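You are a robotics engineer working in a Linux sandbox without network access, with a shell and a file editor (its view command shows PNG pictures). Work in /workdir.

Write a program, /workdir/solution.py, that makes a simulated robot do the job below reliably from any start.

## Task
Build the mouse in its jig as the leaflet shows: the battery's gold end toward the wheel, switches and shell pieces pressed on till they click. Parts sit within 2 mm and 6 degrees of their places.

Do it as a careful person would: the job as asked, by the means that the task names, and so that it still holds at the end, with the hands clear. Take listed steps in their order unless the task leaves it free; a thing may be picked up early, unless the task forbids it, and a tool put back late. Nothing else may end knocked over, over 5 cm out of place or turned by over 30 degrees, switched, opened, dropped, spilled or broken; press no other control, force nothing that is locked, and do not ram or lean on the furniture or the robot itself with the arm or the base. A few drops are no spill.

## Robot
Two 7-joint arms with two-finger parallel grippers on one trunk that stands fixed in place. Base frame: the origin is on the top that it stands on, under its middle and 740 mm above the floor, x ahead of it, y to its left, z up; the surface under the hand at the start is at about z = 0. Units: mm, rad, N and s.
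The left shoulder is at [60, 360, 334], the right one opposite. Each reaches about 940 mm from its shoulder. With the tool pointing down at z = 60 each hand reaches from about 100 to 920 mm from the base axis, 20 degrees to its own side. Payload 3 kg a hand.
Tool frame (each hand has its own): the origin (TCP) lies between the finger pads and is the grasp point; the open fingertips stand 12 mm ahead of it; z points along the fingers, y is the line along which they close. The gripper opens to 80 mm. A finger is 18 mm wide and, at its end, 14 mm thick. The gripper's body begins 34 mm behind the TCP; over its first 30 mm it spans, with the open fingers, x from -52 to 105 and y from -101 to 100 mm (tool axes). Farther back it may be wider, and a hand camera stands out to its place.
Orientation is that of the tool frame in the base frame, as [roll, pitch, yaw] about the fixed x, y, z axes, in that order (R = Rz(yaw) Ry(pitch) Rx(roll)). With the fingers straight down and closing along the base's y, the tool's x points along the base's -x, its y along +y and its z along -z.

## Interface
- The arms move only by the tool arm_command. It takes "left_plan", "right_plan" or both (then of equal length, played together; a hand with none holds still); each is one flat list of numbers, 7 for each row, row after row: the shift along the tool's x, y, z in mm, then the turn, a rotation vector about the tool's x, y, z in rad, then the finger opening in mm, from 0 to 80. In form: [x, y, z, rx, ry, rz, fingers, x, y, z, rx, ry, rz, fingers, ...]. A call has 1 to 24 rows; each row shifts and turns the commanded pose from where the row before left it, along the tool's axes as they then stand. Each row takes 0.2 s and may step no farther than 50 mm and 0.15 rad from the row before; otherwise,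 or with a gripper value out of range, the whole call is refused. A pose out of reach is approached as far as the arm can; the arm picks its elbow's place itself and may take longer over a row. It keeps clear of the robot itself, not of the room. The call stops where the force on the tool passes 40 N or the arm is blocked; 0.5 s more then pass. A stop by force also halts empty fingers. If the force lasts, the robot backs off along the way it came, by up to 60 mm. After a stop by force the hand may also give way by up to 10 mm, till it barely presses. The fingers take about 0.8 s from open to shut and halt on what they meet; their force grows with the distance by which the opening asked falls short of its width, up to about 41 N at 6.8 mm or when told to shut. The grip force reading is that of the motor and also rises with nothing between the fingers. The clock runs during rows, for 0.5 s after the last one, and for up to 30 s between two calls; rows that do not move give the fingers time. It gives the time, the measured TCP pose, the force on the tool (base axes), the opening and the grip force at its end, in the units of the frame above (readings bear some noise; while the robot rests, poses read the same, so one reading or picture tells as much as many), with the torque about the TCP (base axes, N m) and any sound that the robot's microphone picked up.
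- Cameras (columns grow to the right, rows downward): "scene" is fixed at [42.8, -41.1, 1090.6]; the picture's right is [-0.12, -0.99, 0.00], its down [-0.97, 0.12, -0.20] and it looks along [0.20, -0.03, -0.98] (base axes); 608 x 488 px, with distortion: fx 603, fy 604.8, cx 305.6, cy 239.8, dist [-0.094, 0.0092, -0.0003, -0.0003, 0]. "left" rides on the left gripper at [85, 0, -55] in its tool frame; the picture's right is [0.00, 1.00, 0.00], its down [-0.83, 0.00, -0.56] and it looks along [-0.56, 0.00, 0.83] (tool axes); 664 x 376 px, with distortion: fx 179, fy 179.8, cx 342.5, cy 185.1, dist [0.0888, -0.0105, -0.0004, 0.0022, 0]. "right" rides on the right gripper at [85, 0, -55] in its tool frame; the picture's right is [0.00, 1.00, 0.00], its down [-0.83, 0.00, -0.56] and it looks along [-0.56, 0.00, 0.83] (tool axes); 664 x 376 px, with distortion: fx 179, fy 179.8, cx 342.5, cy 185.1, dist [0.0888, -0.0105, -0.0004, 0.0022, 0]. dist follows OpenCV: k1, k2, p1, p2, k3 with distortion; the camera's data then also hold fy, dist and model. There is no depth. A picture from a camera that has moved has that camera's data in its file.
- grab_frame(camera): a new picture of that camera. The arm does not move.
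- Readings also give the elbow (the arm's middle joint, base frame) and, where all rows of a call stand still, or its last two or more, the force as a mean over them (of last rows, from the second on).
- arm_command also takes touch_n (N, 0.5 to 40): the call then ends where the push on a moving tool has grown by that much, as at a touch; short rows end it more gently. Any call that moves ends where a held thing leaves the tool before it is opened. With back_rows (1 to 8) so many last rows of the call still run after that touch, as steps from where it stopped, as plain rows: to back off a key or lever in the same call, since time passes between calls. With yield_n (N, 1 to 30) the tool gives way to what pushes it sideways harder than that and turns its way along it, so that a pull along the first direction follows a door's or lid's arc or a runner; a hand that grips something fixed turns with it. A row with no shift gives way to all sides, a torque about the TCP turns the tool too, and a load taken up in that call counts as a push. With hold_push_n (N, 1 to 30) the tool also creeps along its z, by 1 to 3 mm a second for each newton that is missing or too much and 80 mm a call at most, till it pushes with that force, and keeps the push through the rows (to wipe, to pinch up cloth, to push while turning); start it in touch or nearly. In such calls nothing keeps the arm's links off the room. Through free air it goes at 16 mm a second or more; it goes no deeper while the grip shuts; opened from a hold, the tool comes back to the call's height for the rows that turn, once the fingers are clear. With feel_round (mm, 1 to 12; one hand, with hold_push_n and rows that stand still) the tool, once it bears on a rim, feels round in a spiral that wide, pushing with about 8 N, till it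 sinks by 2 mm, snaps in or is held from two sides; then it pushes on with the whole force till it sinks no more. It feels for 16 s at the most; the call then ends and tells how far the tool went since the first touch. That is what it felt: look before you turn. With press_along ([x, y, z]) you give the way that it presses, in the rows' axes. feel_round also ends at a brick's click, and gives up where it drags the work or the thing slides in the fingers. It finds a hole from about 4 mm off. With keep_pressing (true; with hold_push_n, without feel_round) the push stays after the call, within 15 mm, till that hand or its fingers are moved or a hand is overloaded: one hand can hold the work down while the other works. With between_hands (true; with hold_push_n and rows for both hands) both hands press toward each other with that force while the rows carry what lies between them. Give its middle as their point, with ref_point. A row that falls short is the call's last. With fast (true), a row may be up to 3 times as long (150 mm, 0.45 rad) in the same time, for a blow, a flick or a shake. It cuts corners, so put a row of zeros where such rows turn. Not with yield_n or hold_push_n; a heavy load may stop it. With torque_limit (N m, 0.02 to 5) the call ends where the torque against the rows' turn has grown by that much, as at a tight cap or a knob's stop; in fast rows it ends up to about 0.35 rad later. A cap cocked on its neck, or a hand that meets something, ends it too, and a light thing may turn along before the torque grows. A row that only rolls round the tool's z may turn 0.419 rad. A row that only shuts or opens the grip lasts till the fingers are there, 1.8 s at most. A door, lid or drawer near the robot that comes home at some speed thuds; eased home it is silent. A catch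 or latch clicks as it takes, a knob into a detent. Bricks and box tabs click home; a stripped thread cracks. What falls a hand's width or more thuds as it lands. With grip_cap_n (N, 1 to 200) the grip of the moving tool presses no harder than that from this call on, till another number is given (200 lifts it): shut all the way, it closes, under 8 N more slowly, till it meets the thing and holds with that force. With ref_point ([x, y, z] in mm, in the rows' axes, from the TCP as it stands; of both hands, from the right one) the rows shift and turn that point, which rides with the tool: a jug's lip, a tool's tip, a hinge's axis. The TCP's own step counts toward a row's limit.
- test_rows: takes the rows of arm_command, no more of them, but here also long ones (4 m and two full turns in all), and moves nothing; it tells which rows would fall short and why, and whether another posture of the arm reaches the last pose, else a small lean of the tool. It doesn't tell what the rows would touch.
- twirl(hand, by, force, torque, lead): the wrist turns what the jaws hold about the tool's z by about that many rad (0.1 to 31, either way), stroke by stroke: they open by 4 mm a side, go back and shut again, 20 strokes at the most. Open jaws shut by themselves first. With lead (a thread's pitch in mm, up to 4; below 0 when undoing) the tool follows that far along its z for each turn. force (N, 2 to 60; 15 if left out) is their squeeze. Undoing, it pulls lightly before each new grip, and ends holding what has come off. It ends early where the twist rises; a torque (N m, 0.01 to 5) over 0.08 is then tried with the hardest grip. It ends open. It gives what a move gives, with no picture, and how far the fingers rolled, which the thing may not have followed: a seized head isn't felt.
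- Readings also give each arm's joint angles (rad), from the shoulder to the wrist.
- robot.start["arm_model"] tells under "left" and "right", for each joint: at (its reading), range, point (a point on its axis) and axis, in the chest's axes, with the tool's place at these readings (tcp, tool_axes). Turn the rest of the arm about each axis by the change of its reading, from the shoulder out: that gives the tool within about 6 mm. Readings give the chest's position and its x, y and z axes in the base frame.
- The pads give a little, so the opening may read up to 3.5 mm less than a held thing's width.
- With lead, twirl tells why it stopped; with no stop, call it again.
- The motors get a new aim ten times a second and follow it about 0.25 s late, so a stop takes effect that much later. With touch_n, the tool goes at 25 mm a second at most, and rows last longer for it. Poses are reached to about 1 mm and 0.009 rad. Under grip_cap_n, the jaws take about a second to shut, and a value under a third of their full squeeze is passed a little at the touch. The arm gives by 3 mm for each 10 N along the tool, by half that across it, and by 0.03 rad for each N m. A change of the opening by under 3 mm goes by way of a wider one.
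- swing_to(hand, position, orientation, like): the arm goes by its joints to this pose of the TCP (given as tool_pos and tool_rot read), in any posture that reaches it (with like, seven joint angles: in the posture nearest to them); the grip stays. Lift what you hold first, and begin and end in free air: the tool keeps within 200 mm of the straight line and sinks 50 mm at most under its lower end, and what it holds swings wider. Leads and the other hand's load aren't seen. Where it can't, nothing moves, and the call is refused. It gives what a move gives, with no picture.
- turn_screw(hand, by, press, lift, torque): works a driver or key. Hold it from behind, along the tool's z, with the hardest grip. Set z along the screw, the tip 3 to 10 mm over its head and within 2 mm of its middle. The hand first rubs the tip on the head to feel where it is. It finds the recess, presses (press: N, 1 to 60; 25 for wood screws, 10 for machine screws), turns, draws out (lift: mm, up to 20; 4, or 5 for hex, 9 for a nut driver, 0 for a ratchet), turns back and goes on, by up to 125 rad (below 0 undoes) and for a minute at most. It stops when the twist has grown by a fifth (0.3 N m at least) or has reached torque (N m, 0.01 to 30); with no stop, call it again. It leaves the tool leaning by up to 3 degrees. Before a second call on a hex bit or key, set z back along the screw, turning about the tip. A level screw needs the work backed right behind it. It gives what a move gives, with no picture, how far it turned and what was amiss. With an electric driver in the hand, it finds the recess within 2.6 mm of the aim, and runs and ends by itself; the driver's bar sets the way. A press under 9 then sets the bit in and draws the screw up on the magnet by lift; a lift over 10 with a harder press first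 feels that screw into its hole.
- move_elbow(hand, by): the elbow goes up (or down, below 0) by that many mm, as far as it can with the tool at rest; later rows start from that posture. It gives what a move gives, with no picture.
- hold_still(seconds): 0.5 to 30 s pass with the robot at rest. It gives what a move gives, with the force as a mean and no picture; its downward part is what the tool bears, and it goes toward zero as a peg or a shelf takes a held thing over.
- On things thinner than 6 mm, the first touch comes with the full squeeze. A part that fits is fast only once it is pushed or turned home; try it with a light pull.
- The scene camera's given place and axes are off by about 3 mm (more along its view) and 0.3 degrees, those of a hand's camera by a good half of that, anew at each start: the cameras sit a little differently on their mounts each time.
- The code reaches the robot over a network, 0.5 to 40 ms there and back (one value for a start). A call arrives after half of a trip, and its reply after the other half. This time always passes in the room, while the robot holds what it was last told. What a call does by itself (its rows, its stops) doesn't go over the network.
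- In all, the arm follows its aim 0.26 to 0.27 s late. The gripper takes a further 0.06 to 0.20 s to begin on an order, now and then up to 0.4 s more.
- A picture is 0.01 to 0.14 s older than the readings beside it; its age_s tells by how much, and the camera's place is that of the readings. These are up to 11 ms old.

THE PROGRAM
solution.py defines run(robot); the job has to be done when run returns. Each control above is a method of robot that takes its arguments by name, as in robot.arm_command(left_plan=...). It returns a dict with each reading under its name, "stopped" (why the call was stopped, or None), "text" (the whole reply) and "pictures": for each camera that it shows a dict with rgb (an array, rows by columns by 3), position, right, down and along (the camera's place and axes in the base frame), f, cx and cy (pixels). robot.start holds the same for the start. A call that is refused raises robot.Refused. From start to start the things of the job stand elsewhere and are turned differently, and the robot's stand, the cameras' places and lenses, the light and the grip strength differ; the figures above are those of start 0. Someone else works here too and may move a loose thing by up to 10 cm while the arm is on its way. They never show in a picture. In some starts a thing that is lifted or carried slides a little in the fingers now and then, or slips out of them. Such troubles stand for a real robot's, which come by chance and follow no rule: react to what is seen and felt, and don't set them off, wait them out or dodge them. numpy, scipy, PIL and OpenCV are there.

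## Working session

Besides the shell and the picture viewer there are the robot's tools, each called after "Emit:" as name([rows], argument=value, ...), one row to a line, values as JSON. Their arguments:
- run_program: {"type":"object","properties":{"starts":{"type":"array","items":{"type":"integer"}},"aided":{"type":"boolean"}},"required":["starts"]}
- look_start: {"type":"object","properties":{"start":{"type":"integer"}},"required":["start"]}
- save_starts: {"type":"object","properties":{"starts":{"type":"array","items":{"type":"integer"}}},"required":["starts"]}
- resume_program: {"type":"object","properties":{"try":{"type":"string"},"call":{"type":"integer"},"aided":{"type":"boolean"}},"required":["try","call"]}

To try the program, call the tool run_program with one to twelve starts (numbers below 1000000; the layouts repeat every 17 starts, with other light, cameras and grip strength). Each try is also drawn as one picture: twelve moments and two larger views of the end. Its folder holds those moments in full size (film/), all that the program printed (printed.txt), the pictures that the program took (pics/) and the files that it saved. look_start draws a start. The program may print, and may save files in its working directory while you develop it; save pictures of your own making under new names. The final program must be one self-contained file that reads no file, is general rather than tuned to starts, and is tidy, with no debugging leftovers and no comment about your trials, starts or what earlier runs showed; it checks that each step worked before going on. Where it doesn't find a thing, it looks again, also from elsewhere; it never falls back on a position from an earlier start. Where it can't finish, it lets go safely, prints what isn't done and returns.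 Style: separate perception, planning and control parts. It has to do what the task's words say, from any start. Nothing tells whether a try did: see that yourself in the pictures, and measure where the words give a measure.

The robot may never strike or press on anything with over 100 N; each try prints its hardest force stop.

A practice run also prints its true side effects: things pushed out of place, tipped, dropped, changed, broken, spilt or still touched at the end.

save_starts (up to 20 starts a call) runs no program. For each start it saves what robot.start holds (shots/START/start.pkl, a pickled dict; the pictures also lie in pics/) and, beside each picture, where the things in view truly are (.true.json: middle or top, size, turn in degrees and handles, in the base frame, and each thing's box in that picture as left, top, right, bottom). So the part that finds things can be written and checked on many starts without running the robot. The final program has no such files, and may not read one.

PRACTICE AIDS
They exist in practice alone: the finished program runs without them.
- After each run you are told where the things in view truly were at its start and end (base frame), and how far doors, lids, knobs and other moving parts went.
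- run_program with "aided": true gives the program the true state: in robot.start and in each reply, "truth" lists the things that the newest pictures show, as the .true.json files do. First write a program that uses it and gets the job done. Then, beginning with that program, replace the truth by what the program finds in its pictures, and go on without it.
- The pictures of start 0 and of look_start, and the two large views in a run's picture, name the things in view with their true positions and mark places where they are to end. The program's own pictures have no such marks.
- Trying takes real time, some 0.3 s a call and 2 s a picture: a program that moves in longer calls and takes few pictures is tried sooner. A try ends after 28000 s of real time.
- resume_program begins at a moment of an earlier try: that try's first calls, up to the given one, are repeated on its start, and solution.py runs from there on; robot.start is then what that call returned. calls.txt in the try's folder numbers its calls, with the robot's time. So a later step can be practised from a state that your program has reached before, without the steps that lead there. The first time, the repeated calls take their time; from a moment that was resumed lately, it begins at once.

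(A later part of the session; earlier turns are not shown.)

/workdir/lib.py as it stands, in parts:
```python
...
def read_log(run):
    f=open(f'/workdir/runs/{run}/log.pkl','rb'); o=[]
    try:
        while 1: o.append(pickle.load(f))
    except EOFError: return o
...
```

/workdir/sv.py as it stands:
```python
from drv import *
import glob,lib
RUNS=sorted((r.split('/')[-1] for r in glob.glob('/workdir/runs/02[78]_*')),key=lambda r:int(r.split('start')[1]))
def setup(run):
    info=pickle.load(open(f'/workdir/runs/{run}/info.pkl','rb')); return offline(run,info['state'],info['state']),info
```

```bash
cd /workdir && cat src/00_head.py src/15_parts.py; cat lib.py drv.py dev_a.py ed.py
```

```text
"""Builds the wireless mouse in its jig with a two-armed robot."""

import contextlib
import functools
import itertools
from dataclasses import astuple, dataclass, field, replace

import cv2
import numpy as np
from scipy import ndimage
from scipy.optimize import least_squares
from scipy.spatial import ConvexHull, cKDTree
from scipy.spatial.transform import Rotation


# =============================================================================
# GEOMETRY (millimetres and radians; a pose is a 4 x 4 matrix)
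# =============================================================================

X, Y, Z = np.eye(3)
DOWN = np.diag([-1.0, 1.0, -1.0])


def unit(v):
    v = np.asarray(v, float)
    return v / np.maximum(np.linalg.norm(v, axis=-1, keepdims=True), 1e-12)


def turn(vector):
    return Rotation.from_rotvec(vector).as_matrix()


def turn_vector(matrix):
    return Rotation.from_matrix(matrix).as_rotvec()


def pose(rotation=None, position=(0, 0, 0)):
    result = np.eye(4)
    if rotation is not None:
        result[:3, :3] = rotation
    result[:3, 3] = position
    return result


def inverse(p):
    return pose(p[:3, :3].T, -p[:3, :3].T @ p[:3, 3])


def apply(p, points):
    return np.asarray(points, float) @ p[:3, :3].T + p[:3, 3]


def apply_each(poses, points):
    return points @ poses[:, :3, :3].transpose(0, 2, 1) + poses[:, None, :3, 3]


def shifted(p, shift):
    return pose(p[:3, :3], p[:3, 3] + shift)


def turned_about(p, vector, point):
    rotation = turn(vector)
    return pose(rotation, point - rotation @ point) @ p


def difference(a, b):
    """The shift and the turn that lead from pose b to pose a, in the common axes."""
    return a[:3, 3] - b[:3, 3], turn_vector(a[:3, :3] @ b[:3, :3].T)


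def halfway(a, b):
    shift, twist = difference(a, b)
    return pose(turn(twist / 2) @ b[:3, :3], b[:3, 3] + shift / 2)


def separation(a, b):
    return tuple(float(np.linalg.norm(d)) for d in difference(a, b))


def tool_axes(along, closing):
    along = unit(along)
    closing = unit(closing - along * np.dot(closing, along))
    return np.column_stack([np.cross(closing, along), closing, along])


def box_distance(points, low, high):
    """Signed distance to a box whose edges follow the axes."""
    d = np.maximum(np.asarray(low) - points, points - np.asarray(high))
    return np.linalg.norm(np.maximum(d, 0), axis=-1) + np.minimum(d.max(axis=-1), 0)


def segment_distance(points, a, b):
    a, b = np.asarray(a, float), np.asarray(b, float)
    share = np.clip((points - a) @ (b - a) / np.dot(b - a, b - a), 0, 1)
    return np.linalg.norm(points - a - share[..., None] * (b - a), axis=-1)
# =============================================================================
# MODELS: the parts, the work board and the hand
# (mouse frame: origin on the board under the base's middle, y toward the nose, z up)
# =============================================================================

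DARK, GREY, STEEL, GREEN, RED, ORANGE, TEAL, BLUE, GOLD, CREAM, CLEAR, BROWN = range(12)
RIM = 8.0
FLOOR = 2.6
DECK = 9.0
PLATE = 1.7
SOCKET_TOP = 13.9


def block(x, y, width, length, low, high, colour):
    return prism(rectangle(x, y, width, length), low, high, colour)


def squircle(angles, power):
    c, s = np.cos(angles), np.sin(angles)
    radius = (np.abs(c) ** power + np.abs(s) ** power) ** (-1 / power)
    return radius * c, radius * s


def shell(start, size, powers, slope, squareness, cut=None):
    """Rings round a piece of the mouse's dome, from y = start to its tip; with `cut`, only beyond that x."""
    skins = []
    for width, length, height in (size, size - np.sign(size) * (1.7, 2.1, 2.1)):
        way = np.linspace(0, 1, 12)[:, None] ** 1.2 * np.arccos(((cut or 1.5) * 1.01 / width) ** (powers[1] / 2))
        share, half = np.sin(way) ** (2 / powers[0]), width * np.cos(way) ** (2 / powers[1])
        rise = height * (1 - share ** powers[2]) ** (1 / powers[3]) * (1 + slope * share)
        power = squareness[0] + (squareness[1] - squareness[0]) * share
        arc = np.arctan2((1 - (cut / half) ** power) ** (1 / power), cut / half) if cut else np.pi
        x, z = squircle(np.linspace(0, 1, 9 if cut else 17) * arc, power)
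        skins.append(np.dstack([half * x, np.broadcast_to(start + length * share, x.shape), RIM + rise * z]))
    return np.concatenate([skins[0], skins[1][:, ::-1]], 1)


def shell_post(x, y, length, top, colour):
    inner, outer = x - np.sign(x) * 1.9, x + np.sign(x) * 1.9
    return prism([(inner, 2.7), (outer, 2.7), (outer, top - 4.5), (inner, top)], y - length / 2, y + length / 2, colour, 1)


def wheel_forks(x, y, low, colour):
    solids = []
    for side in (-5.6, 5.6):
        solids.append(block(x + side, y, 3.1, 10, max(low, 0), low + 13, colour))
        for end in (-1, 1):
            prong = np.array([(1.7, 13), (5, 13), (5, 17.3), (2.9, 17.3)]) * (end, 1) + (y, low)
            solids.append(prism(prong, x + side - 1.55, x + side + 1.55, colour, 0))
    return solids


PIN_RADIUS = 3.9
PINS = np.insert([(0, 60.8), (0, -60.8), (31.6, 31.05), (-31.6, 31.05), (28.05, -36.3), (-28.05, -36.3)], 2, 5.4, 1)


def base_shape():
    angles = np.arange(56) * 2 * np.pi / 56
    x, y = squircle(angles, np.where(angles < np.pi, 3.24, 1.87))
    outer, inner = (np.c_[(28 - wall) * x, (np.where(y > 0, 57.6, 54.6) - wall) * y - 1.6] for wall in (0, 2))
    solids = [prism(inner, 0, FLOOR, DARK), tube(outer, inner, 0, RIM, DARK),
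              socket(0, 10.8, 19.5, 13.4, 0.9, FLOOR, 4.5, DARK), socket(0, -24.1, 15.6, 51.4, 1.1, FLOOR, 11.5, DARK),
              socket(0, 49.4, 5.5, 3.5, 1.3, FLOOR, 11.9, DARK),
              block(0, -9.5, 6.8, 1.5, FLOOR, 2.7, STEEL), block(0, -9.5, 1.5, 6.8, FLOOR, 2.7, STEEL),
              block(0, -41.6, 4.8, 1.6, FLOOR, 2.7, STEEL),
              block(0, 1.9, 8.2, 1.1, FLOOR, 13, STEEL), block(0, -49.9, 6.1, 1.1, FLOOR, 13, STEEL)]
    for side in (-1, 1):
        solids += [socket(side * 19.5, 14.5, 4.6, 10.6, 1.5, FLOOR, SOCKET_TOP, DARK),
                   socket(side * 19, -5, 4.6, 6.6, 1.5, FLOOR, SOCKET_TOP, DARK),
                   tube(circle(side * 17, -24, 7.2), circle(side * 17, -24, 6), FLOOR, 7.1, DARK),
                   prism(circle(side * 18, 27.6, 2.9, 12), FLOOR, DECK, DARK),
                   prism(circle(side * 18, 27.6, 1.4, 12), DECK, 12.9, DARK),
                   prism(circle(side * 11, 41.9, 2.3, 12), FLOOR, DECK, DARK),
                   block(side * 12, 12, 1.4, 9.8, FLOOR, DECK, DARK)]
    return Shape(solids)


def board_shape():
    wing = np.array([(22, 23.1), (22, 34.7), (17.1, 46)])
    solids = [prism(np.r_[wing, wing[::-1] * (-1, 1)], 0, PLATE, GREEN),
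              tube(rectangle(0, 14.3, 26, 17.6), rectangle(0, 11.4, 13.1, 6.1), 0, PLATE, GREEN),
              socket(0, 18, 6.6, 2.6, 1.3, PLATE, 10.1, DARK)]
    for side in (-1, 1):
        solids += [socket(side * 12.1, 37, 6.8, 13.6, 1.2, PLATE, 4.1, DARK),
                   block(side * 10.5, 11.6, 4.8, 7.1, PLATE, 2.1, DARK),
                   prism(circle(side * 18, 27.6, 1.8, 12), -0.05, PLATE + 0.05, DARK)]
    return Shape(solids + wheel_forks(0, 34, PLATE, STEEL))


def button_shape(side):
    rings = shell(4.95, np.array([27.85, 51.4, 31.1]), (3.04, 3.11, 2.65, 2.61), -0.1, (3.0, 1.65), cut=5.2)
    return Shape([loft(rings * (side, 1, 1), CREAM), shell_post(side * 19.5, 14.5, 10, 31, CREAM)])


def cover_shape():
    rings = shell(4.5, np.array([27.8, -60.6, 31.5]), (2.7, 2.13, 2.17, 2.6), 0.135, (3.17, 2.76))
    return Shape([loft(rings, TEAL)] + [shell_post(x, -5, 6, 32, TEAL) for x in (-19, 19)])


def nose_shape():
    share = np.linspace(0, 1, 7)
    bow = 55.5 + 0.4 * share - 2.7 * share ** 4
    outer, inner = np.c_[bow - 5.8 * share ** 2, RIM + 19.1 * share], np.c_[bow - 2 - 3.9 * share ** 2, RIM + 17.2 * share]
    return Shape([prism(np.r_[outer, inner[::-1]], -4.7, 4.7, DARK, 0), block(0, 49.4, 4.9, 2.9, 2.8, 21.5, DARK)])


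def spins(axis, count):
    return [pose(turn(axis * 2 * np.pi * i / count)) for i in range(count)]


@dataclass
class Hold:
    """A point between the pads, the span between them, a cost, and how far from straight above the fingers may come."""
    point: tuple
    span: tuple
    cost: float = 0.0
    swing: float = np.pi


@dataclass(eq=False)
class Kind:
    """A kind of part. Its clarity is the share of its edges that usually shows in a picture."""
    name: str
    clarity: float
    shape: Shape
    holds: list
    symmetries: list = field(default_factory=lambda: [np.eye(4)])
    round_about: np.ndarray = None
    mirrors: float = 0.1
    rests: list = field(default_factory=list)

    def colours(self):
        """The colours that make up a good share of the surface."""
        areas = np.bincount(self.shape.colours, self.shape.areas)
        return np.flatnonzero(areas > (0.35 if self.round_about is not None else 0.99) * areas.max())


def button_kind(name, side):
    holds = [Hold((side * 18.8, 14.5, 10), 10 * Y), Hold((side * 19.4, 14.5, 7.5), 10 * Y), Hold((side * 19.5, 14.5, 3.5), 10 * Y),
             Hold((side * 16, 22, 22.5), (side * 21.9, 0, -28.9), 2.5),
             Hold((side * 16, 30.5, 13), (side * -21, 51, 0), 0, 0.8), Hold((side * 17, 30.5, 13), (side * -13, 53, 0), 0.2, 0.8)]
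    return Kind(name, 0.62, button_shape(side), holds, rests=[unit((side * -0.94, -0.14, -0.305))])


BASE = Kind("base", 0.3, base_shape(), [])
LENS = Kind("lens", 0.45, Shape([block(0, 0, 18, 12, 0, 3.8, CLEAR), block(0, 0, 12, 4.8, 3.8, 15, CLEAR)]),
            [Hold((0, 0, 14), 5 * Y), Hold((0, 0, 14.6), 12 * X, 0.6), Hold((0, 0, 2), 12 * Y, 0.5), Hold((0, 0, 2), 18 * X, 0.5)],
            spins(Z, 2))
CIRCUIT = Kind("circuit board", 0.4, board_shape(),
               [Hold((0, 34, 12), 14 * X), Hold((0, 34, 14), 10 * Y, 0.4), Hold((0, 29, 1), 44 * X, 0.5), Hold((0, 13, 1), 26 * X, 0.6),
                Hold((0, 26, 1), 40 * Y, 0.5)])
SWITCH = Kind("switch", 0.55, Shape([block(0, 0, 5.9, 12.7, 0, 8.7, RED), block(0, 0, 2.7, 2, 8.7, 9.5, CREAM)]),
              [Hold((0, 0, 6.6), 13 * Y), Hold((0, 0, 6.6), 6 * X), Hold((0, 0, 2), 13 * Y, 0.2), Hold((0, 4, 4.4), 6 * X, 0.3)],
              spins(Z, 2))
WHEEL = Kind("wheel", 0.4, Shape([prism(circle(0, 0, 11.6, 28), -3.5, 3.5, DARK, 0), prism(circle(0, 0, 8.7), -3.6, 3.6, GREY, 0),
                             prism(circle(0, 0, 1.4, 12), -7, 7, GREY, 0)]),
             [Hold((0, 0, 7.5), 7 * X), Hold((0, 0, 0), 23 * Y, 0.5)], [a @ b for a in spins(X, 12) for b in spins(Z, 2)], X, 0.45)
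BATTERY = Kind("battery", 0.62, Shape([prism(circle(0, 0, 7), -24.2, 9.7, BLUE, 1), prism(circle(0, 0, 7), 9.7, 24.3, GOLD, 1),
                                 prism(circle(0, 0, 2.4, 12), 24.3, 25.8, STEEL, 1)]),
               [Hold((0, 0, 0), 14 * X), Hold((0, -13, 0), 14 * X, 0.4), Hold((0, 13, 0), 14 * X, 0.4)], spins(Y, 24), Y)
WEIGHT = Kind("weight", 0.4, Shape([prism(circle(0, 0, 5.45), -6.9, 6.9, STEEL)]),
              [Hold((0, 0, 5.4), 11 * X), Hold((0, 0, 0), 11 * X)], [a @ b for a in spins(Z, 12) for b in spins(X, 2)], Z, 0.7)
KEY = Kind("speed key", 0.62, Shape([block(0, 0, 5.8, 2.1, 0, 25, ORANGE),
                               prism([(3, 24.3), (3, 26.4), (-13, 27.9), (-13, 25.8)], -4.5, 4.5, ORANGE, 0)]),
           [Hold((0, 0, 5), 2 * Y), Hold((0, 0, 12), 2 * Y), Hold((0, 0, 5), 6 * X, 0.3), Hold((0, -5, 26.1), 9 * X),
            Hold((0, -5, 26.1), (0, 16, -1.5), 0.4)])
NOSE = Kind("nose strip", 0.4, nose_shape(), [Hold((0, 54.1, 10), 9 * X, 0.1), Hold((0, 53, 17), 9 * X), Hold((0, 50, 23), 9 * X, 0.1)],
            mirrors=0.35)
LEFT_BUTTON, RIGHT_BUTTON = button_kind("left button", -1), button_kind("right button", 1)
COVER = Kind("palm cover", 0.57, cover_shape(), [Hold((0, -4, 13), 56 * X), Hold((-19, -5, 6), 6 * Y, 0.3), Hold((19, -5, 6), 6 * Y, 0.3)])
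STEMMED = KEY, NOSE, LEFT_BUTTON, RIGHT_BUTTON, COVER
KINDS = LENS, CIRCUIT, SWITCH, WHEEL, BATTERY, WEIGHT, KEY, NOSE, LEFT_BUTTON, RIGHT_BUTTON, COVER


@dataclass(eq=False)
class Step:
    """A part's place in the mouse.

    Its foot meets the seat's rim `lead` above the place and is safely in below `gate`; from `drop` it may be let go.
    `doubt` is how far to feel for the seat across and along the mouse.
    """
    kind: Kind
    place: tuple
    foot: tuple
    lead: float
    gate: float
    drop: float = 0.0
    clicks: bool = False
    doubt: tuple = (2, 2)


STEPS = [Step(LENS, (0, 11.2, FLOOR), (0, 0, 0), 2, 1.1, 0.5),
         Step(CIRCUIT, (0, 0, DECK), (0, 22, 0), 8.5, 2.5),
         Step(SWITCH, (-12.1, 37, DECK + PLATE), (0, 0, 0), 2.4, 1, clicks=True),
         Step(SWITCH, (12.1, 37, DECK + PLATE), (0, 0, 0), 2.4, 1, clicks=True),
         Step(WHEEL, (0, 34, DECK + 15.6), (0, 0, -6), 14, 8, doubt=(2.5, 0.5)),
         Step(BATTERY, (0, -25.1, FLOOR + 7), (0, 0, 0), 11, 7, 5.2, doubt=(0.3, 2)),
         Step(WEIGHT, (-17, -24, FLOOR + 6.6), (0, 0, -6.9), 4.8, 3.3, 2.6),
         Step(WEIGHT, (17, -24, FLOOR + 6.6), (0, 0, -6.9), 4.8, 3.3, 2.6),
         Step(KEY, (0, 18, DECK + PLATE), (0, 0, 0), 8.4, 5.5, clicks=True),
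         Step(NOSE, (0, 0, 0), (0, 49.4, 2.8), 9.1, 6.5, clicks=True),
         Step(LEFT_BUTTON, (0, 0, 0), (-19.5, 14.5, 2.7), 11.3, 9, 6, clicks=True),
         Step(RIGHT_BUTTON, (0, 0, 0), (19.5, 14.5, 2.7), 11.3, 9, 6, clicks=True),
         Step(COVER, (0, 0, 0), (0, -5, 2.7), 11.3, 9, clicks=True)]

BOARD_LOW, BOARD_HIGH = np.array([-400, -110, -12]), np.array([400, 210, 0])
BOARD_RIM = Shape([block(x, y, 20, 2, -12, -0.5, BROWN) for x in range(-390, 400, 20) for y in (-109, 209)]
                  + [block(x, y, 2, 20, -12, -0.5, BROWN) for x in (-399, 399) for y in range(-100, 210, 20)])
LEAFLET_FOOT = pose(turn(Z * np.pi / 2), (0, 226, -12))
LEAFLET_TOP = 268.0
WHEEL_STAND = pose(None, (-85, 5, 14.1))
HOLDERS = Shape([block(x, y, width, length, 0, height, GREY) for xs, ys, width, length, height in (
    ((-110, 110), (75,), 7, 13, 11.1), ((-117.2, 117.2), (80.3,), 4, 4, 5.4), ((-106.4, 106.4), (112.1,), 4, 4, 5.4),
    ((-244, -206), (40,), 7, 9, 11.1), ((-241.1, -208.9), (-1.9,), 4, 4, 5.4), ((-161, -139), (5,), 6, 44, 8.1),
    ((-185, -140), (-60,), 12.1, 19, 2.7), ((78.6, 97.3), (-53, -17), 3.2, 5.8, 7), ((150,), (5,), 8, 6, 11.1),
    ((150,), (10.7,), 4, 4, 5.4), ((210,), (5,), 9, 5, 6.7)) for x in xs for y in ys]
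    + wheel_forks(-85, 5, -0.3, GREY) + [prism(circle(x, y, 3.75), 0, 5.9, GREY) for x, y, _ in PINS])
"""dev: loads all src parts into one namespace"""
import os
for _v in('OMP_NUM_THREADS','OPENBLAS_NUM_THREADS'): os.environ[_v]='1'
import glob as _g, pickle, time, sys
for _f in sorted(_g.glob('/workdir/src/*.py')):
    exec(compile(open(_f).read(),_f,'exec'),globals())
np.set_printoptions(precision=2,suppress=True,linewidth=170)
from mont import mont
MR=turn(-Z*np.pi/2)
LOG=None
class Logged:
    """wraps the robot, logs all calls"""
    def __init__(s,robot):
        global LOG; LOG=s
        s._r=robot; s.start=robot.start; s.Refused=robot.Refused; s.n=0; s.truth={}; s.f=open('log.pkl','wb'); s.t0=time.time(); s.fits=0
        pickle.dump({k:v for k,v in s.start.items() if k!='pictures'},open('start.pkl','wb'))
    setbacks=0
    def setback(s):
        s.setbacks+=1
        if s.setbacks>13: raise KeyError("dev setbacks")
        return ''
    def __getattr__(s,name):
        def f(**kw):
            t=time.time()
            if s.n>1400 or t-s.t0>7000: raise KeyError("dev limit")
            try: r=getattr(s._r,name)(**kw)
            except s.Refused as e:
                print('  REFUSED',s.n,name,*[np.array(kw[k]) for k in('hand','position') if k in kw]); raise
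            s.n+=1
            pickle.dump((name,kw,{k:v for k,v in r.items() if k!='pictures'},time.time()-t),s.f); s.f.flush()
            s.last=r
            return r
        return f
def read_log(run):
    f=open(f'/workdir/runs/{run}/log.pkl','rb'); o=[]
    try:
        while 1: o.append(pickle.load(f))
    except EOFError: return o
def overlay(v,shape,T,px=360,g=.7,edges=True):
    k=px/v.size; im=cv2.resize((255*(np.clip(v.rgb,0,255)/255)**g).astype(np.uint8)[...,::-1],(px,px),interpolation=cv2.INTER_CUBIC).copy()
    if edges:
        o=v.outline(shape,T,max(.5,5/k/v.scale))
        for p in (o.pixels+.5)*k-.5: cv2.circle(im,tuple(np.int32(p*16)),8,(0,255,255),-1,cv2.LINE_AA,4)
    return im
def make_arms(robot):
    rd=dict(robot.start)
    room=Room([np.array(rd['arm_model'][h]['point'][0])+rd['chest position'] for h in('left','right')])
    L,R=[Arm(robot,h,rd,room) for h in('left','right')]; L.other=R; R.other=L
    return L,R,room
TRUE={'sensor lens':LENS,'mouse circuit board':CIRCUIT,'red microswitch':SWITCH,'scroll wheel':WHEEL,'mouse battery':BATTERY,'steel weight':WEIGHT,'orange speed key':KEY,'nose strip':NOSE,'left mouse button':LEFT_BUTTON,'right mouse button':RIGHT_BUTTON,'teal palm cover':COVER}
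def pstr(T): return f'{T[:3,3].round(2)} {np.degrees(turn_vector(T[:3,:3])).round(1)}'
def dstr(a,b,p=np.zeros(3)): return f'{(apply(a,p)-apply(b,p)).round(2)} {np.degrees(difference(a,b)[1]).round(1)}'
def pack(p):
    q=Picture.__new__(Picture); q.__dict__.update(p.__dict__); q.rgb=cv2.imencode('.png',p.rgb.astype(np.uint8))[1]; q.open=None; return q
def unpack(q):
    q.rgb=cv2.imdecode(q.rgb,1).astype(np.float32); q.open=np.ones(q.rgb.shape[:2],np.float32); return q
_best_fit=best_fit; _views_of=views_of; LASTV=None; TAG=['']
def views_of(*a,**k):
    global LASTV; LASTV=(a,k); return _views_of(*a,**k)
def best_fit(kind,views,*a,**k):
    f=_best_fit(kind,views,*a,**k); f.views=None
    if kind is BASE: return f
    global TILES
    TILES=[overlay(v,kind.shape,f.pose,300) for v in views]
    cv2.putText(TILES[0],f'{LOG.n if LOG else 0} {TAG[0]} {kind.name} e{f.evidence:.0f} q{f.quality:.2f}',(2,14),0,.45,(255,255,255))
    if LOG:
        LOG.fits+=1; os.makedirs('fit',exist_ok=True); mont(TILES,len(TILES),f'fit/{LOG.n:04d}_{LOG.fits:03d}.jpg')
    return f
_picture=HandCamera.picture
def _pic(self,data):
    p=_picture(self,data); p.call=data.get('call')
    if LOG and p.call:
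        os.makedirs('cam',exist_ok=True); pickle.dump((p.pose,data['side'],data['widths'],{k:v[1] for k,v in data['hands'].items()},{k:v for k,v in data.items() if k not in('rgb','hands')}),open(f'cam/{p.call}.pkl','wb'))
    return p
HandCamera.picture=_pic
_shot=Arm.shot
def _sh(self):
    d=_shot(self); d.update(call=LOG.n,side=self.side,widths={a.side:a.width for a in(self,self.other)}); return d
Arm.shot=_sh
@functools.cache
def pic_files(run):
    calls=[int(l.split()[0]) for l in open(f'/workdir/runs/{run}/calls.txt') if 'grab_frame' in l]
    files=sorted((f for f in _g.glob(f'/workdir/runs/{run}/pics/*.png') if '/000_' not in f),key=lambda f:int(f.split('/')[-1].split('_')[0]))
    return dict(zip(calls[::-1],files[::-1]))
def load_pic(run,call):
    T,side,w,h,d=pickle.load(open(f'/workdir/runs/{run}/cam/{call}.pkl','rb'))
    d['rgb']=cv2.imread(pic_files(run)[call])[...,::-1]; d['hands']={k:(w[k],h[k]) for k in h}
    p=Picture(d,T); p.call=call; p.data=d; return p

def dump(b):
    K=lambda f:f and (KINDS.index(f.kind),f.pose,f.evidence,f.quality,f.sure)
    pickle.dump(dict(jig=b.bench.jig,base=b.bench.base,loose=[K(f) for f in b.bench.loose],fitted={STEPS.index(s):K(f) for s,f in b.bench.fitted.items()},arms=[(a.camera.error,a.camera.bias,a.aim,a.opening,K(a.held)) for a in b.arms]),open(f'state_{LOG.n}.pkl','wb')); return ''
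def clock(): return f'[{time.time()-LOG.t0:.0f}s cpu {time.process_time():.0f}s]'

def truly(f):
    T=[t for t in LOG.last.get('truth') or [] if TRUE.get(t['name']) is f.kind]
    if not T: return ''
    t=min(T,key=lambda t:np.linalg.norm(t['centre']-f.centre)); return f"true {(t['centre']-f.centre).round(1)} yaw {t['yaw']} tilt {t.get('tilt')}"
"""dev driver"""
from lib import *
import lib, traceback
def restore(b,run,call):
    s=pickle.load(open(f'/workdir/runs/{run}/state_{call}.pkl','rb')); F=lambda k:k and Find(KINDS[k[0]],*k[1:])
    b.bench.set_jig(s['jig']); b.bench.base=s.get('base',s['jig']); b.bench.loose=[F(k) for k in s['loose']]; b.bench.fitted={STEPS[i]:F(k) for i,k in s['fitted'].items()}
    for a,v in zip(b.arms,s['arms']): a.camera.error,a.camera.bias,a.aim,a.opening=v[:4]; a.held=F(v[4])
    b.scout.last_seen=b.bench.jig[:3,3]
def from_truth(b,truth):
    w=np.array([t for t in truth if 'wheel' in t['name']][0]['centre'])-(5,85,14)
    b.bench.set_jig(pose(MR,w))
    for t in truth:
        if t['name'] in TRUE:
            k=TRUE[t['name']]; c=np.array(t['centre']); up=min(k.rests+k.shape.rests,key=lambda u:abs(u[2]-np.cos(np.radians(t.get('tilt',0))))) if k is not BATTERY else Z
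            b.bench.loose.append(Find(k,lying(k,up,0,np.r_[c[:2],b.bench.level(c)]) if k is not WHEEL else b.bench.jig@WHEEL_STAND))
def true_of(b,kind):
    return [(apply(inverse(b.bench.jig),t['centre']).round(1),t['yaw'],t.get('tilt')) for t in lib.LOG.last.get('truth') or [] if TRUE.get(t['name']) is kind]
class Fake:
    Refused=RuntimeError
    def __init__(s,run,call):
        s.start=pickle.load(open(f'/workdir/runs/{run}/start.pkl','rb'))
        L=read_log(run); n0=len(open(f'/workdir/runs/{run}/calls.txt').readlines())-len(L)
        for n,kw,r,t in L[:call-n0]: s.start.update(r)
def offline(run,call,state):
    b=Builder(Fake(run,call)); restore(b,run,state); return b
import sys; sys.path.insert(0,'/workdir')
from drv import *
def run(robot):
    out=sys.stdout; sys.stdout=open('out.txt','w',1)
    try: lib.run(Logged(robot))
    except Exception: traceback.print_exc(file=sys.stdout)
    print(lib.LOG.n,clock()); sys.stdout=out
    L=open('out.txt').readlines(); print(''.join([l[:110].rstrip()+'\n' for l in L if l.startswith('!!')][-12:]+L[-2:]))
def sub(p,*pairs):
    import glob
    p=p if p.endswith('.py') else glob.glob(f'/workdir/src/{p}*')[0]
    s=open(p).read()
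    for a,b in zip(pairs[::2],pairs[1::2]):
        if isinstance(a,tuple):
            i=s.index(a[0]); j=s.index(a[1],i) if a[1] else len(s); s=s[:i]+b+s[j:]
        else:
            assert a in s,(p,a); s=s.replace(a,b)
    open(p,'w').write(s)
```

```bash
cd /workdir && for d in $(ls -d runs/02[6-9]* runs/03*); do s=${d##*start}; if [ -f $d/out.txt ]; then echo "L$((s%17)) $(basename $d) $(grep -c '^!!' $d/out.txt) $(grep -c 'in mouse' $d/out.txt) $(grep -h -E 'is built|Stopped at|Error' $d/out.txt | cut -c1-70 | head -1)"; fi; done | sort -V; cat t11.py; cat t2.py
```

```text
L0 031_start51 9 0 Stopped at the lens: no grasp was found with which it can be seated. N
L0 033_start68 0 0 The mouse is built.
L1 028_start18 0 0 
L1 031_start52 8 24     if s.n>1400 or t-s.t0>7000: raise KeyError("dev limit")
L1 033_start69 8 2 The mouse is built.
L2 028_start19 0 0 
L2 031_start53 9 0 Stopped at the lens: the fingers missed it. Not fitted: lens, circuit 
L2 033_start70 9 56 Stopped at the wheel: the fingers missed it. Not fitted: wheel, batter
L3 028_start20 1 0 
L3 029_start37 9 0 Stopped at the wheel: no camera can be brought there. Not fitted: whee
L3 031_start54 9 0 Stopped at the lens: the fingers missed it. Not fitted: lens, circuit 
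L3 033_start71 10 0 The mouse is built.
L4 029_start38 7 0 Stopped at the circuit board: there is no room to grasp it. Not fitted
L4 031_start55 2 4 Stopped at the lens: it was not found. Not fitted: lens, circuit board
L4 033_start72 6 0 The mouse is built.
L5 028_start22 0 0 
L5 029_start39 7 0 Stopped at the wheel: it is no longer where it was seen. Not fitted: w
L5 031_start56 9 10     if s.n>1400 or t-s.t0>7000: raise KeyError("dev limit")
L5 033_start73 4 0 The mouse is built.
L6 029_start40 17 0 Stopped at the speed key: it was not found. Not fitted: speed key, nos
L6 031_start57 9 0 Stopped at the lens: the fingers missed it. Not fitted: lens, circuit 
L6 033_start74 9 0 Stopped at the nose strip: the right arm stopped on its way: out of re
L7 028_start24 0 0 
L7 030_start41 9 8 Stopped at the nose strip: the fingers missed it. Not fitted: nose str
L7 032_start58 6 0 The mouse is built.
L8 028_start25 0 0 
L8 030_start42 2 0 The mouse is built.
L8 032_start59 6 0     if s.setbacks>6: raise KeyError("dev setbacks")
L9 028_start26 0 0 
L9 030_start43 7 1 Stopped at the battery: the fingers missed it. Not fitted: battery, we
L9 032_start60 6 0     if s.setbacks>6: raise KeyError("dev setbacks")
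L10 030_start44 8 8 Stopped at the nose strip: the fingers missed it. Not fitted: nose str
L10 032_start61 6 0     if s.setbacks>6: raise KeyError("dev setbacks")
L11 028_start28 0 0 
L11 030_start45 1 14 Stopped at the lens: it was not found. Not fitted: lens, circuit board
L11 031_start62 9 0 Stopped at the lens: no grasp was found with which it can be seated. N
L11 033_start79 13 17     if s.setbacks>13: raise KeyError("dev setbacks")
L12 028_start29 0 0 
L12 030_start46 7 5 Stopped at the speed key: it does not sit in its place. Not fitted: sp
L12 032_start63 6 0     if s.setbacks>6: raise KeyError("dev setbacks")
L13 028_start30 0 0 
L13 030_start47 8 6 Stopped at the speed key: it does not sit in its place. Not fitted: sp
L13 032_start64 6 0     if s.setbacks>6: raise KeyError("dev setbacks")
L14 028_start31 0 0 
L14 030_start48 0 0 The mouse is built.
L14 032_start65 5 0 The mouse is built.
L15 031_start49 9 0 Stopped at the lens: no grasp was found with which it can be seated. N
L15 032_start66 1 0 Stopped at the lens: it was not found. Not fitted: lens, circuit board
L15 033_start66 1 8 The mouse is built.
L16 028_start33 0 0 
L16 031_start50 9 0 Stopped at the lens: the fingers missed it. Not fitted: lens, circuit 
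L16 033_start67 0 0 The mouse is built.
from drv import *
run='033_start79'
b=offline(run,334,327); f=b.scout.known(WEIGHT)[-1]; a=b.arms[1]
print(f.centre,f.pose[2,:3]); H=inverse(a.pose)@f.pose; print(apply(H,[(0,0,6.9),(0,0,-6.9)]))
b=offline(run,327,327); f=b.scout.known(WEIGHT)[-1]
for i in range(3):
    t=time.time(); p=b.planner.makeshift_pick(f); H=inverse(p.path[-1])@f.pose; print(p.arm.side,p.cost,apply(H,[(0,0,6.9),(0,0,-6.9)]).ravel(),p.path[-1][:3,2],p.path[-1][:3,0],time.time()-t)
b=offline('033_start74',364,365) if os.path.exists('runs/033_start74/state_365.pkl') else offline('033_start74',364,364); f=b.scout.known(NOSE)[-1]; print(f.centre,f.pose[:3,:3])
print(b.planner.pick(f,STEPS[9]))
for i in range(3):
    t=time.time(); p=b.planner.makeshift_pick(f); print(p and (p.arm.side,p.cost,p.path[-1][:3,2],p.path[-1][:3,0]),time.time()-t)
from sv import *
from multiprocessing import Pool
D=pickle.load(open('v/poses.pkl','rb'))
def job(run):
    b,info=setup(run); b.bench.loose=[Find(KINDS[k],p) for k,p in D[run]]; o=f'L{int(run[-2:])%17}:'
    for s in STEPS:
        F=[f for f in b.bench.loose if f.kind is s.kind]
        if F:
            f=F[0]; t=time.time(); a=b.planner.pick(f,s); how=''
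            if a:
                arm=a.arm; arm.held=Find(f.kind,inverse(a.path[-1])@f.pose); arm.readings[arm.side+'_grip_width']=a.width-1
                b.bench.loose.remove(f)
                how='' if b.planner.seating(arm,s) else 'P' if b.planner.meeting(arm,s) else '!LAY'
                arm.held=None
            else: a=b.planner.makeshift_pick(f); how=f'!M{time.time()-t:.0f}s'; b.bench.loose.remove(f)
            o+=f' {s.kind.name[:2]}'+(f'{a.cost:.0f}{how}' if a else '!NONE')+(str(f.centre[:2].round()) if not a or '!' in how else '')
        b.bench.fitted[s]=Find(s.kind,b.bench.goal(s))
    print(o,flush=True)
Pool(2).map(job,RUNS,1)
```

```bash
cd /workdir && grep -h -B3 -A3 'passed its limit' runs/033_start69/out.txt runs/033_start71/out.txt | cut -c1-220; cat lg.py; cat src/20_view.py
```

```text
from drv import *
import glob
run=glob.glob(f'/workdir/runs/{sys.argv[1]}*')[0].split('/')[-1]; a,b=int(sys.argv[2]),int(sys.argv[3])
L=read_log(run); n0=len(open(f'runs/{run}/calls.txt').readlines())-len(L)
for i,(n,kw,r,t) in enumerate(L,n0+1):
    if a<=i<=b and n!='grab_frame':
        h=kw.get('hand') or ('left' if 'left_plan' in kw else 'right'); R=Rotation.from_euler('xyz',r[h+'_tool_rot']).as_matrix()
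        f=lambda v,d=1:'('+' '.join(f'{x:.{d}f}' for x in v)+')'
        print(i,n[:3],h[0],'%.0fs'%r['time'],f(r[h+'_tool_pos']),'z'+f(R[:,2],2),'y'+f(R[:,1],2),'F'+f(r[h+'_contact_force'],0),'w',r[h+'_grip_width'],f(r[h+'_joint angles']) if len(sys.argv)>4 else '',(r['stopped'] or '')[20:70],r.get('heard') or '')
# =============================================================================
# PERCEPTION: cameras, drawing shapes, and fitting them to pictures
# =============================================================================

def stated_pose(data):
    axes = np.column_stack([data["right"], data["down"], data["along"]])
    return pose(Rotation.from_matrix(axes).as_matrix(), data["position"])


COLOUR_AXES = np.float32([(0.33, 0.34, 0.33), (1, -1, 0), (0.5, 0.5, -1)])
BOARD_TINT = np.float32([0.165, 0.265])
TABLE_SHINE = 0.5
# Each colour's tint, and the least and most brightness that it has beside the work board's.
PALETTE = {DARK: (0, -0.035, -9, 0.15), GREY: (0.01, 0.01, -1, 1), STEEL: (0.02, 0, -1, 9),
           GREEN: (-0.52, 0.07, -9, 0.6), RED: (0.8, 0.45, -9, 9), ORANGE: (0.5, 0.85, -9, 9),
           TEAL: (-0.65, -0.36, -9, 9), BLUE: (-0.34, -0.67, -9, 9), GOLD: (0.225, 0.85, -9, 9),
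           CREAM: (0.015, 0.015, -0.6, 9), CLEAR: (-0.07, -0.1, -0.35, 9), BROWN: (*BOARD_TINT, -0.6, 0.6)}


def tones(rgb):
    """Brightness, red against green and yellow against blue, all as logarithms."""
    return np.log(np.maximum(rgb, 0) + 12) @ COLOUR_AXES.T


def ramp(values, zero, one):
    return np.clip((values - zero) / (one - zero), 0, 1)


def resemblance(tone, colour):
    """How well (0 to 1) tones suit a colour, in light, shade or gloss."""
    tint, (darkest, brightest) = np.float32(PALETTE[colour][:2]), PALETTE[colour][2:]
    depth = np.linalg.norm(tint)
    share = np.clip(tone[..., 1:] @ tint / depth ** 2, 0.5 if depth > 0.3 else 1, 1.6)
    spread = 0.05 + 0.13 * share * depth
    hue = ramp(np.linalg.norm(tone[..., 1:] - share[..., None] * tint, axis=-1), 2.5 * spread, spread)
    return (hue * ramp(tone[..., 0], darkest - 0.3, darkest) * ramp(tone[..., 0], brightest + 0.3, brightest)).astype(np.float32)


class Picture:
    """A camera's picture with the camera's pose (x right, y down, z along its view)."""

    def __init__(self, data, at):
        self.pose = at
        self.rgb = np.asarray(data["rgb"], np.float32)
        self.focal = np.array([data["f"], data.get("fy", data["f"])])
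        self.middle = np.array([data["cx"], data["cy"]])
        self.distortion = data.get("dist", np.zeros(5))
        self.hands = data.get("hands", {})
        self.open = np.ones(self.rgb.shape[:2], np.float32)

    def cast(self):
        """The brightness of the work board and the tint of the grey table in this picture."""
        tone = tones(cv2.resize(self.rgb, None, fx=0.2, fy=0.2, interpolation=cv2.INTER_AREA)).reshape(-1, 3)
        tints = lattice(0.02, 0.25, 0.35, 0)[:, :2] + (0, 0.07)
        grey, brown = (cKDTree(tone[:, 1:]).query_ball_point(tints + tint, 0.045, return_length=True) for tint in (0, BOARD_TINT))
        guesses = np.r_[tone - (0, *BOARD_TINT), tone - (TABLE_SHINE, 0, 0)]
        trust, cast = np.repeat([1, 0.05], len(tone)), np.r_[4.7, tints[(grey * (brown + 20)).argmax()]]
        for spread in (0.06, 0.05, 0.04, 0.03):
            weights = trust * np.exp(-np.square((guesses - cast) / (0.6, spread, spread)).sum(1)) + 1e-9
            cast = weights @ guesses / weights.sum()
        return np.float32(cast)

    def project(self, points):
        local = apply(inverse(self.pose), points)
        x, y = np.moveaxis(local[..., :2] / np.maximum(local[..., 2:], 1), -1, 0)
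        k1, k2, p1, p2, k3 = self.distortion
        r2 = np.minimum(x * x + y * y, 5)
        gain = 1 + r2 * (k1 + r2 * (k2 + r2 * k3))
        skew = 2 * np.clip(p1 * y + p2 * x, -0.1, 0.1)
        return np.stack([x * (gain + skew) + p2 * r2, y * (gain + skew) + p1 * r2], -1) * self.focal + self.middle

    def sample(self, grid):
        """The colours seen toward a grid of points, and where they are seen at all."""
        pixels = np.clip(self.project(grid), -9, 9999).astype(np.float32)
        return (cv2.remap(self.rgb, pixels, None, cv2.INTER_CUBIC, borderMode=cv2.BORDER_REPLICATE),
                cv2.remap(self.open, pixels, None, cv2.INTER_LINEAR) > 0.99)


def spread_out(counts):
    """For runs of the given lengths: each element's run, and its place in that run."""
    run = np.repeat(np.arange(len(counts)), counts)
    return run, np.arange(len(run)) - (np.cumsum(counts) - counts)[run]


def lookup(image, pixels):
    pixels = np.asarray(pixels, np.float32)
    flat = pixels.reshape(len(pixels), -1, 2)
    values = cv2.remap(image, flat, None, cv2.INTER_LINEAR) if len(flat) else np.zeros(0)
    return values.reshape(pixels.shape[:-1] + image.shape[2:])


@dataclass
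class Outline:
    """Points on the visible edges of a shape, in the shape's frame and in a view."""
    points: np.ndarray
    pixels: np.ndarray
    across: np.ndarray
    lengths: np.ndarray
    outer: np.ndarray
    crease: np.ndarray
    ends: np.ndarray
    shares: np.ndarray
    faces: np.ndarray


class Lens:
    """An ideal camera that looks from `position` straight at `target`."""

    def __init__(self, position, target, radius, scale, right=X):
        along = unit(target - position)
        self.pose = pose(tool_axes(along, np.cross(along, right)), position)
        self.scale, self.size = scale, int(2 * radius * scale) + 1
        self.focal = scale * np.linalg.norm(target - position)
        self.middle = (self.size - 1) / 2
        self.cover = np.zeros(self.size ** 2, np.int64)

    def pixels(self, local):
        return local[..., :2] / np.maximum(local[..., 2:], 1) * self.focal + self.middle

    def project(self, points):
        return self.pixels(apply(inverse(self.pose), points))

    def depths(self, shape, at):
        """For each pixel, the nearness of the shape (high bits) and the number of its triangle plus one."""
        relative = inverse(self.pose) @ at
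        local, normals = apply(relative, shape.vertices), shape.normals @ relative[:3, :3].T
        levels = shape.levels + normals @ relative[:3, 3]
        front = np.flatnonzero((levels < -1e-3) & (local[shape.triangles, 2].min(1) > 5))
        corners = self.pixels(local)[shape.triangles[front]]
        corners = np.take_along_axis(corners, np.argsort(corners[..., 1], 1)[..., None], 1)
        top, bottom = np.clip(np.ceil(corners[:, ::2, 1]), 0, self.size).astype(int).T
        run, row = spread_out(bottom - top)
        row += top[run]
        a, b, c = corners[run].transpose(1, 2, 0)

        def crossing(p, q):
            return p[0] + (q[0] - p[0]) * (row - p[1]) / np.maximum(q[1] - p[1], 1e-9)

        sides = np.sort([crossing(a, c), np.where(row < b[1], crossing(a, b), crossing(b, c))], 0)
        left, right = np.clip(np.ceil(sides), 0, self.size).astype(int)
        face = front[run]
        slope = normals[face] / levels[face, None] * (1e9 / self.focal)
        first = slope[:, 0] * (left - self.middle) + slope[:, 1] * (row - self.middle) + slope[:, 2] * self.focal
        span, column = spread_out(right - left)
        nearness = (first[span] + slope[span, 0] * column).astype(np.int64)
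        result = np.zeros(self.size ** 2, np.int64)
        np.maximum.at(result, (row * self.size + left)[span] + column, nearness << 16 | face[span] + 1)
        return result

    def hide_behind(self, shape, at):
        self.cover = np.maximum(self.cover, self.depths(shape, at) >> 16 << 16)

    def draw(self, shape, at):
        """The number of the shape's triangle seen in each pixel, or -1."""
        return ((np.maximum(self.cover, self.depths(shape, at)) & 0xFFFF) - 1).reshape(self.size, self.size)

    def outline(self, shape, at, spacing=0.7):
        faces = self.draw(shape, at)
        relative = inverse(self.pose) @ at
        ends, pairs, sharp = shape.edges
        facing = (shape.normals @ inverse(relative)[:3, 3] > shape.levels)[pairs].sum(1)
        shown = (facing == 1) | (sharp & (facing == 2))
        ends, slack = ends[shown], np.where(sharp[shown], 0.35, 1.3)
        tips = self.pixels(apply(relative, shape.vertices))[ends]
        along = tips[:, 1] - tips[:, 0]
        lengths = np.minimum(np.linalg.norm(along, axis=1) / self.scale, 150)
        counts = np.ceil(lengths / spacing).astype(int)
        edge, place = spread_out(counts)
        shares = ((place + 0.5) / counts[edge])[:, None]
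        points = shape.vertices[ends[edge, 0]] * (1 - shares) + shape.vertices[ends[edge, 1]] * shares
        pixels = self.pixels(apply(relative, points))
        across = unit(along[edge, ::-1] * (1, -1))
        beside = np.clip(np.round(pixels + np.array([-1.1, 1.1])[:, None, None] * across), 0, self.size - 1)
        seen = faces[beside[..., 1].astype(int), beside[..., 0].astype(int)]
        touching = (seen >= 0) & (np.abs((shape.normals[seen] * points).sum(-1) - shape.levels[seen]) < slack[edge])
        crease = touching.all(0) & (shape.colours[seen[0]] == shape.colours[seen[1]])
        flat = crease & ((shape.normals[seen[0]] * shape.normals[seen[1]]).sum(1) > 0.85)
        keep = touching.any(0) & ~flat & (np.abs(pixels - self.middle).max(1) < self.middle - 2)
        across[seen[0] < 0] *= -1
        columns = points, pixels, across, (lengths / np.maximum(counts, 1))[edge], (seen < 0).any(0), crease, ends[edge], shares
        return Outline(*(column[keep] for column in columns), faces)


def edge_measures(gx, gy, cosine, sine):
    """The strength (0 to 1) of an edge across a direction, and how truly it lies across that."""
    normal = np.sqrt(np.square(gx * cosine + gy * sine) @ np.ones(3, np.float32))
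    askew = np.square(gx * sine - gy * cosine) @ np.ones(3, np.float32)
    return normal / (normal + 0.04), normal ** 2 / (normal ** 2 + 4 * askew + 1e-9)


class View(Lens):
    """The part of a picture round one point, free of distortion, with its colour gradients."""

    def __init__(self, picture, target, radius, frame=np.eye(4), finest=5.0):
        camera = inverse(frame) @ picture.pose
        depth = max(apply(inverse(camera), target)[2], 20)
        self.sharpness = picture.focal[0] / depth
        super().__init__(camera[:3, 3], target, radius, np.clip(1.5 * self.sharpness, 2.0, finest), camera[:3, 0])
        steps = (np.arange(self.size) - self.middle) / self.scale
        grid = np.dstack([*np.meshgrid(steps, steps), np.full((self.size, self.size), self.focal / self.scale)])
        self.rgb, seen = picture.sample(apply(frame @ self.pose, grid))
        self.seen = cv2.erode(seen.astype(np.float32), np.ones((5, 5)))
        grain = self.scale / self.sharpness
        channels = cv2.GaussianBlur(self.rgb @ COLOUR_AXES.T, (0, 0), 0.5 * grain)
        light = cv2.GaussianBlur(channels[..., 0], (0, 0), 5 * grain) + 25
        gain = (self.seen * grain / light)[..., None]
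        self.gradient = [cv2.Scharr(channels, -1, *order, scale=1 / 32) * gain for order in ((1, 0), (0, 1))]
        self.inset = 1.2 * grain
        self.tone = tones(cv2.GaussianBlur(self.rgb, (0, 0), 0.5 * grain)) - picture.cast
        self.resemblance = functools.cache(functools.partial(resemblance, self.tone))

    def blind(self):
        """Where the middle of the view is hidden or outside the picture."""
        return (self.seen < 0.5) | ((self.cover >> 16).reshape(self.seen.shape) > 1e9 * self.scale / self.focal)

    def likeness(self, kind):
        return np.maximum(np.max([self.resemblance(c) for c in np.unique(kind.shape.colours)], 0), kind.mirrors)

    def edge_strength(self, outline, offsets):
        """How strong an edge (0 to 1) runs parallel to the outline at these offsets (mm) across it."""
        across = outline.across[:, None].astype(np.float32)
        pixels = outline.pixels[:, None] + across * (offsets[:, None] * self.scale)
        return edge_measures(*(lookup(g, pixels) for g in self.gradient), across[..., :1], across[..., 1:])

    def match(self, outline, reach):
        """For each outline point: how far off (mm) the likeliest edge within reach lies, and its weight."""
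        reach = max(reach, 1.3 / self.sharpness)
        count = int(np.ceil(reach * self.scale * 1.5))
        offsets = np.linspace(-reach, reach, 2 * count + 1)
        strength, parallel = self.edge_strength(outline, offsets)
        before, middle, after = strength[:, :-2], strength[:, 1:-1], strength[:, 2:]
        merit = (middle >= before) * (middle > after) * middle ** 2 * parallel[:, 1:-1]
        best = np.arange(len(merit)), (merit * np.exp(-1.2 * (offsets[1:-1] / reach) ** 2)).argmax(1)
        nudge = (after[best] - before[best]) / np.maximum(2 * (2 * middle[best] - before[best] - after[best]), 1e-6)
        weights = merit[best] * outline.lengths * np.where(outline.crease, 0.5, 1)
        return offsets[1:-1][best[1]] + np.clip(nudge, -0.5, 0.5) * reach / count, weights
```

```bash
cd /workdir && cat > fs.py <<'E'
from drv import *
import glob
for pat in sys.argv[1:]:
  for d in sorted(glob.glob(f'/workdir/runs/{pat}*')):
    run=d.split('/')[-1]
    if not os.path.exists(d+'/log.pkl'): continue
    for i,(n,kw,r,t) in enumerate(read_log(run),1):
        s=r.get('stopped') or ''
        if 'limit' in s or 'blocked' in s: print(run,i,n,s[:150],{k:v for k,v in kw.items() if 'plan' not in k and k not in('like','orientation','position')})
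E
python fs.py 033 032; python t11.py
```

```text
033_start69 729 arm_command stopped in row 7 (right hand): the force on the tool passed its limit at 40 N (the readings are from after the stop); the commanded pose is now the me {'touch_n': 8}
033_start70 606 swing_to stopped (right hand): the force on the tool passed its limit at 43 N (the readings are from after the stop); the commanded pose is now the measured on {'hand': 'right'}
033_start71 273 arm_command stopped in row 1 (left hand): the force on the tool passed its limit at 40 N (the readings are from after the stop); the commanded pose is now the mea {'grip_cap_n': 25.0}
[101.42  -2.36   7.26] [-0.01  0.01  1.  ]
[[-9.86  0.15 11.02]
 [-3.56 -0.25 23.29]]
right 2.2573945517204956 [-10.5    0.19   8.27  -4.32  -0.49  20.59] [-0.42 -0.1  -0.9 ] [ 0.89  0.12 -0.43] 6.152788400650024
right 2.074695293981484 [-8.66  0.16  9.47 -2.44 -1.43 21.68] [-0.42 -0.16 -0.89] [ 0.9   0.09 -0.43] 4.910294055938721Traceback (most recent call last):
  File "/workdir/t11.py", line 7, in <module>
    t=time.time(); p=b.planner.makeshift_pick(f); H=inverse(p.path[-1])@f.pose; print(p.arm.side,p.cost,apply(H,[(0,0,6.9),(0,0,-6.9)]).ravel(),p.path[-1][:3,2],p.path[-1][:3,0],time.time()-t)
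                                                            ^^^^^^
AttributeError: 'NoneType' object has no attribute 'path'
```

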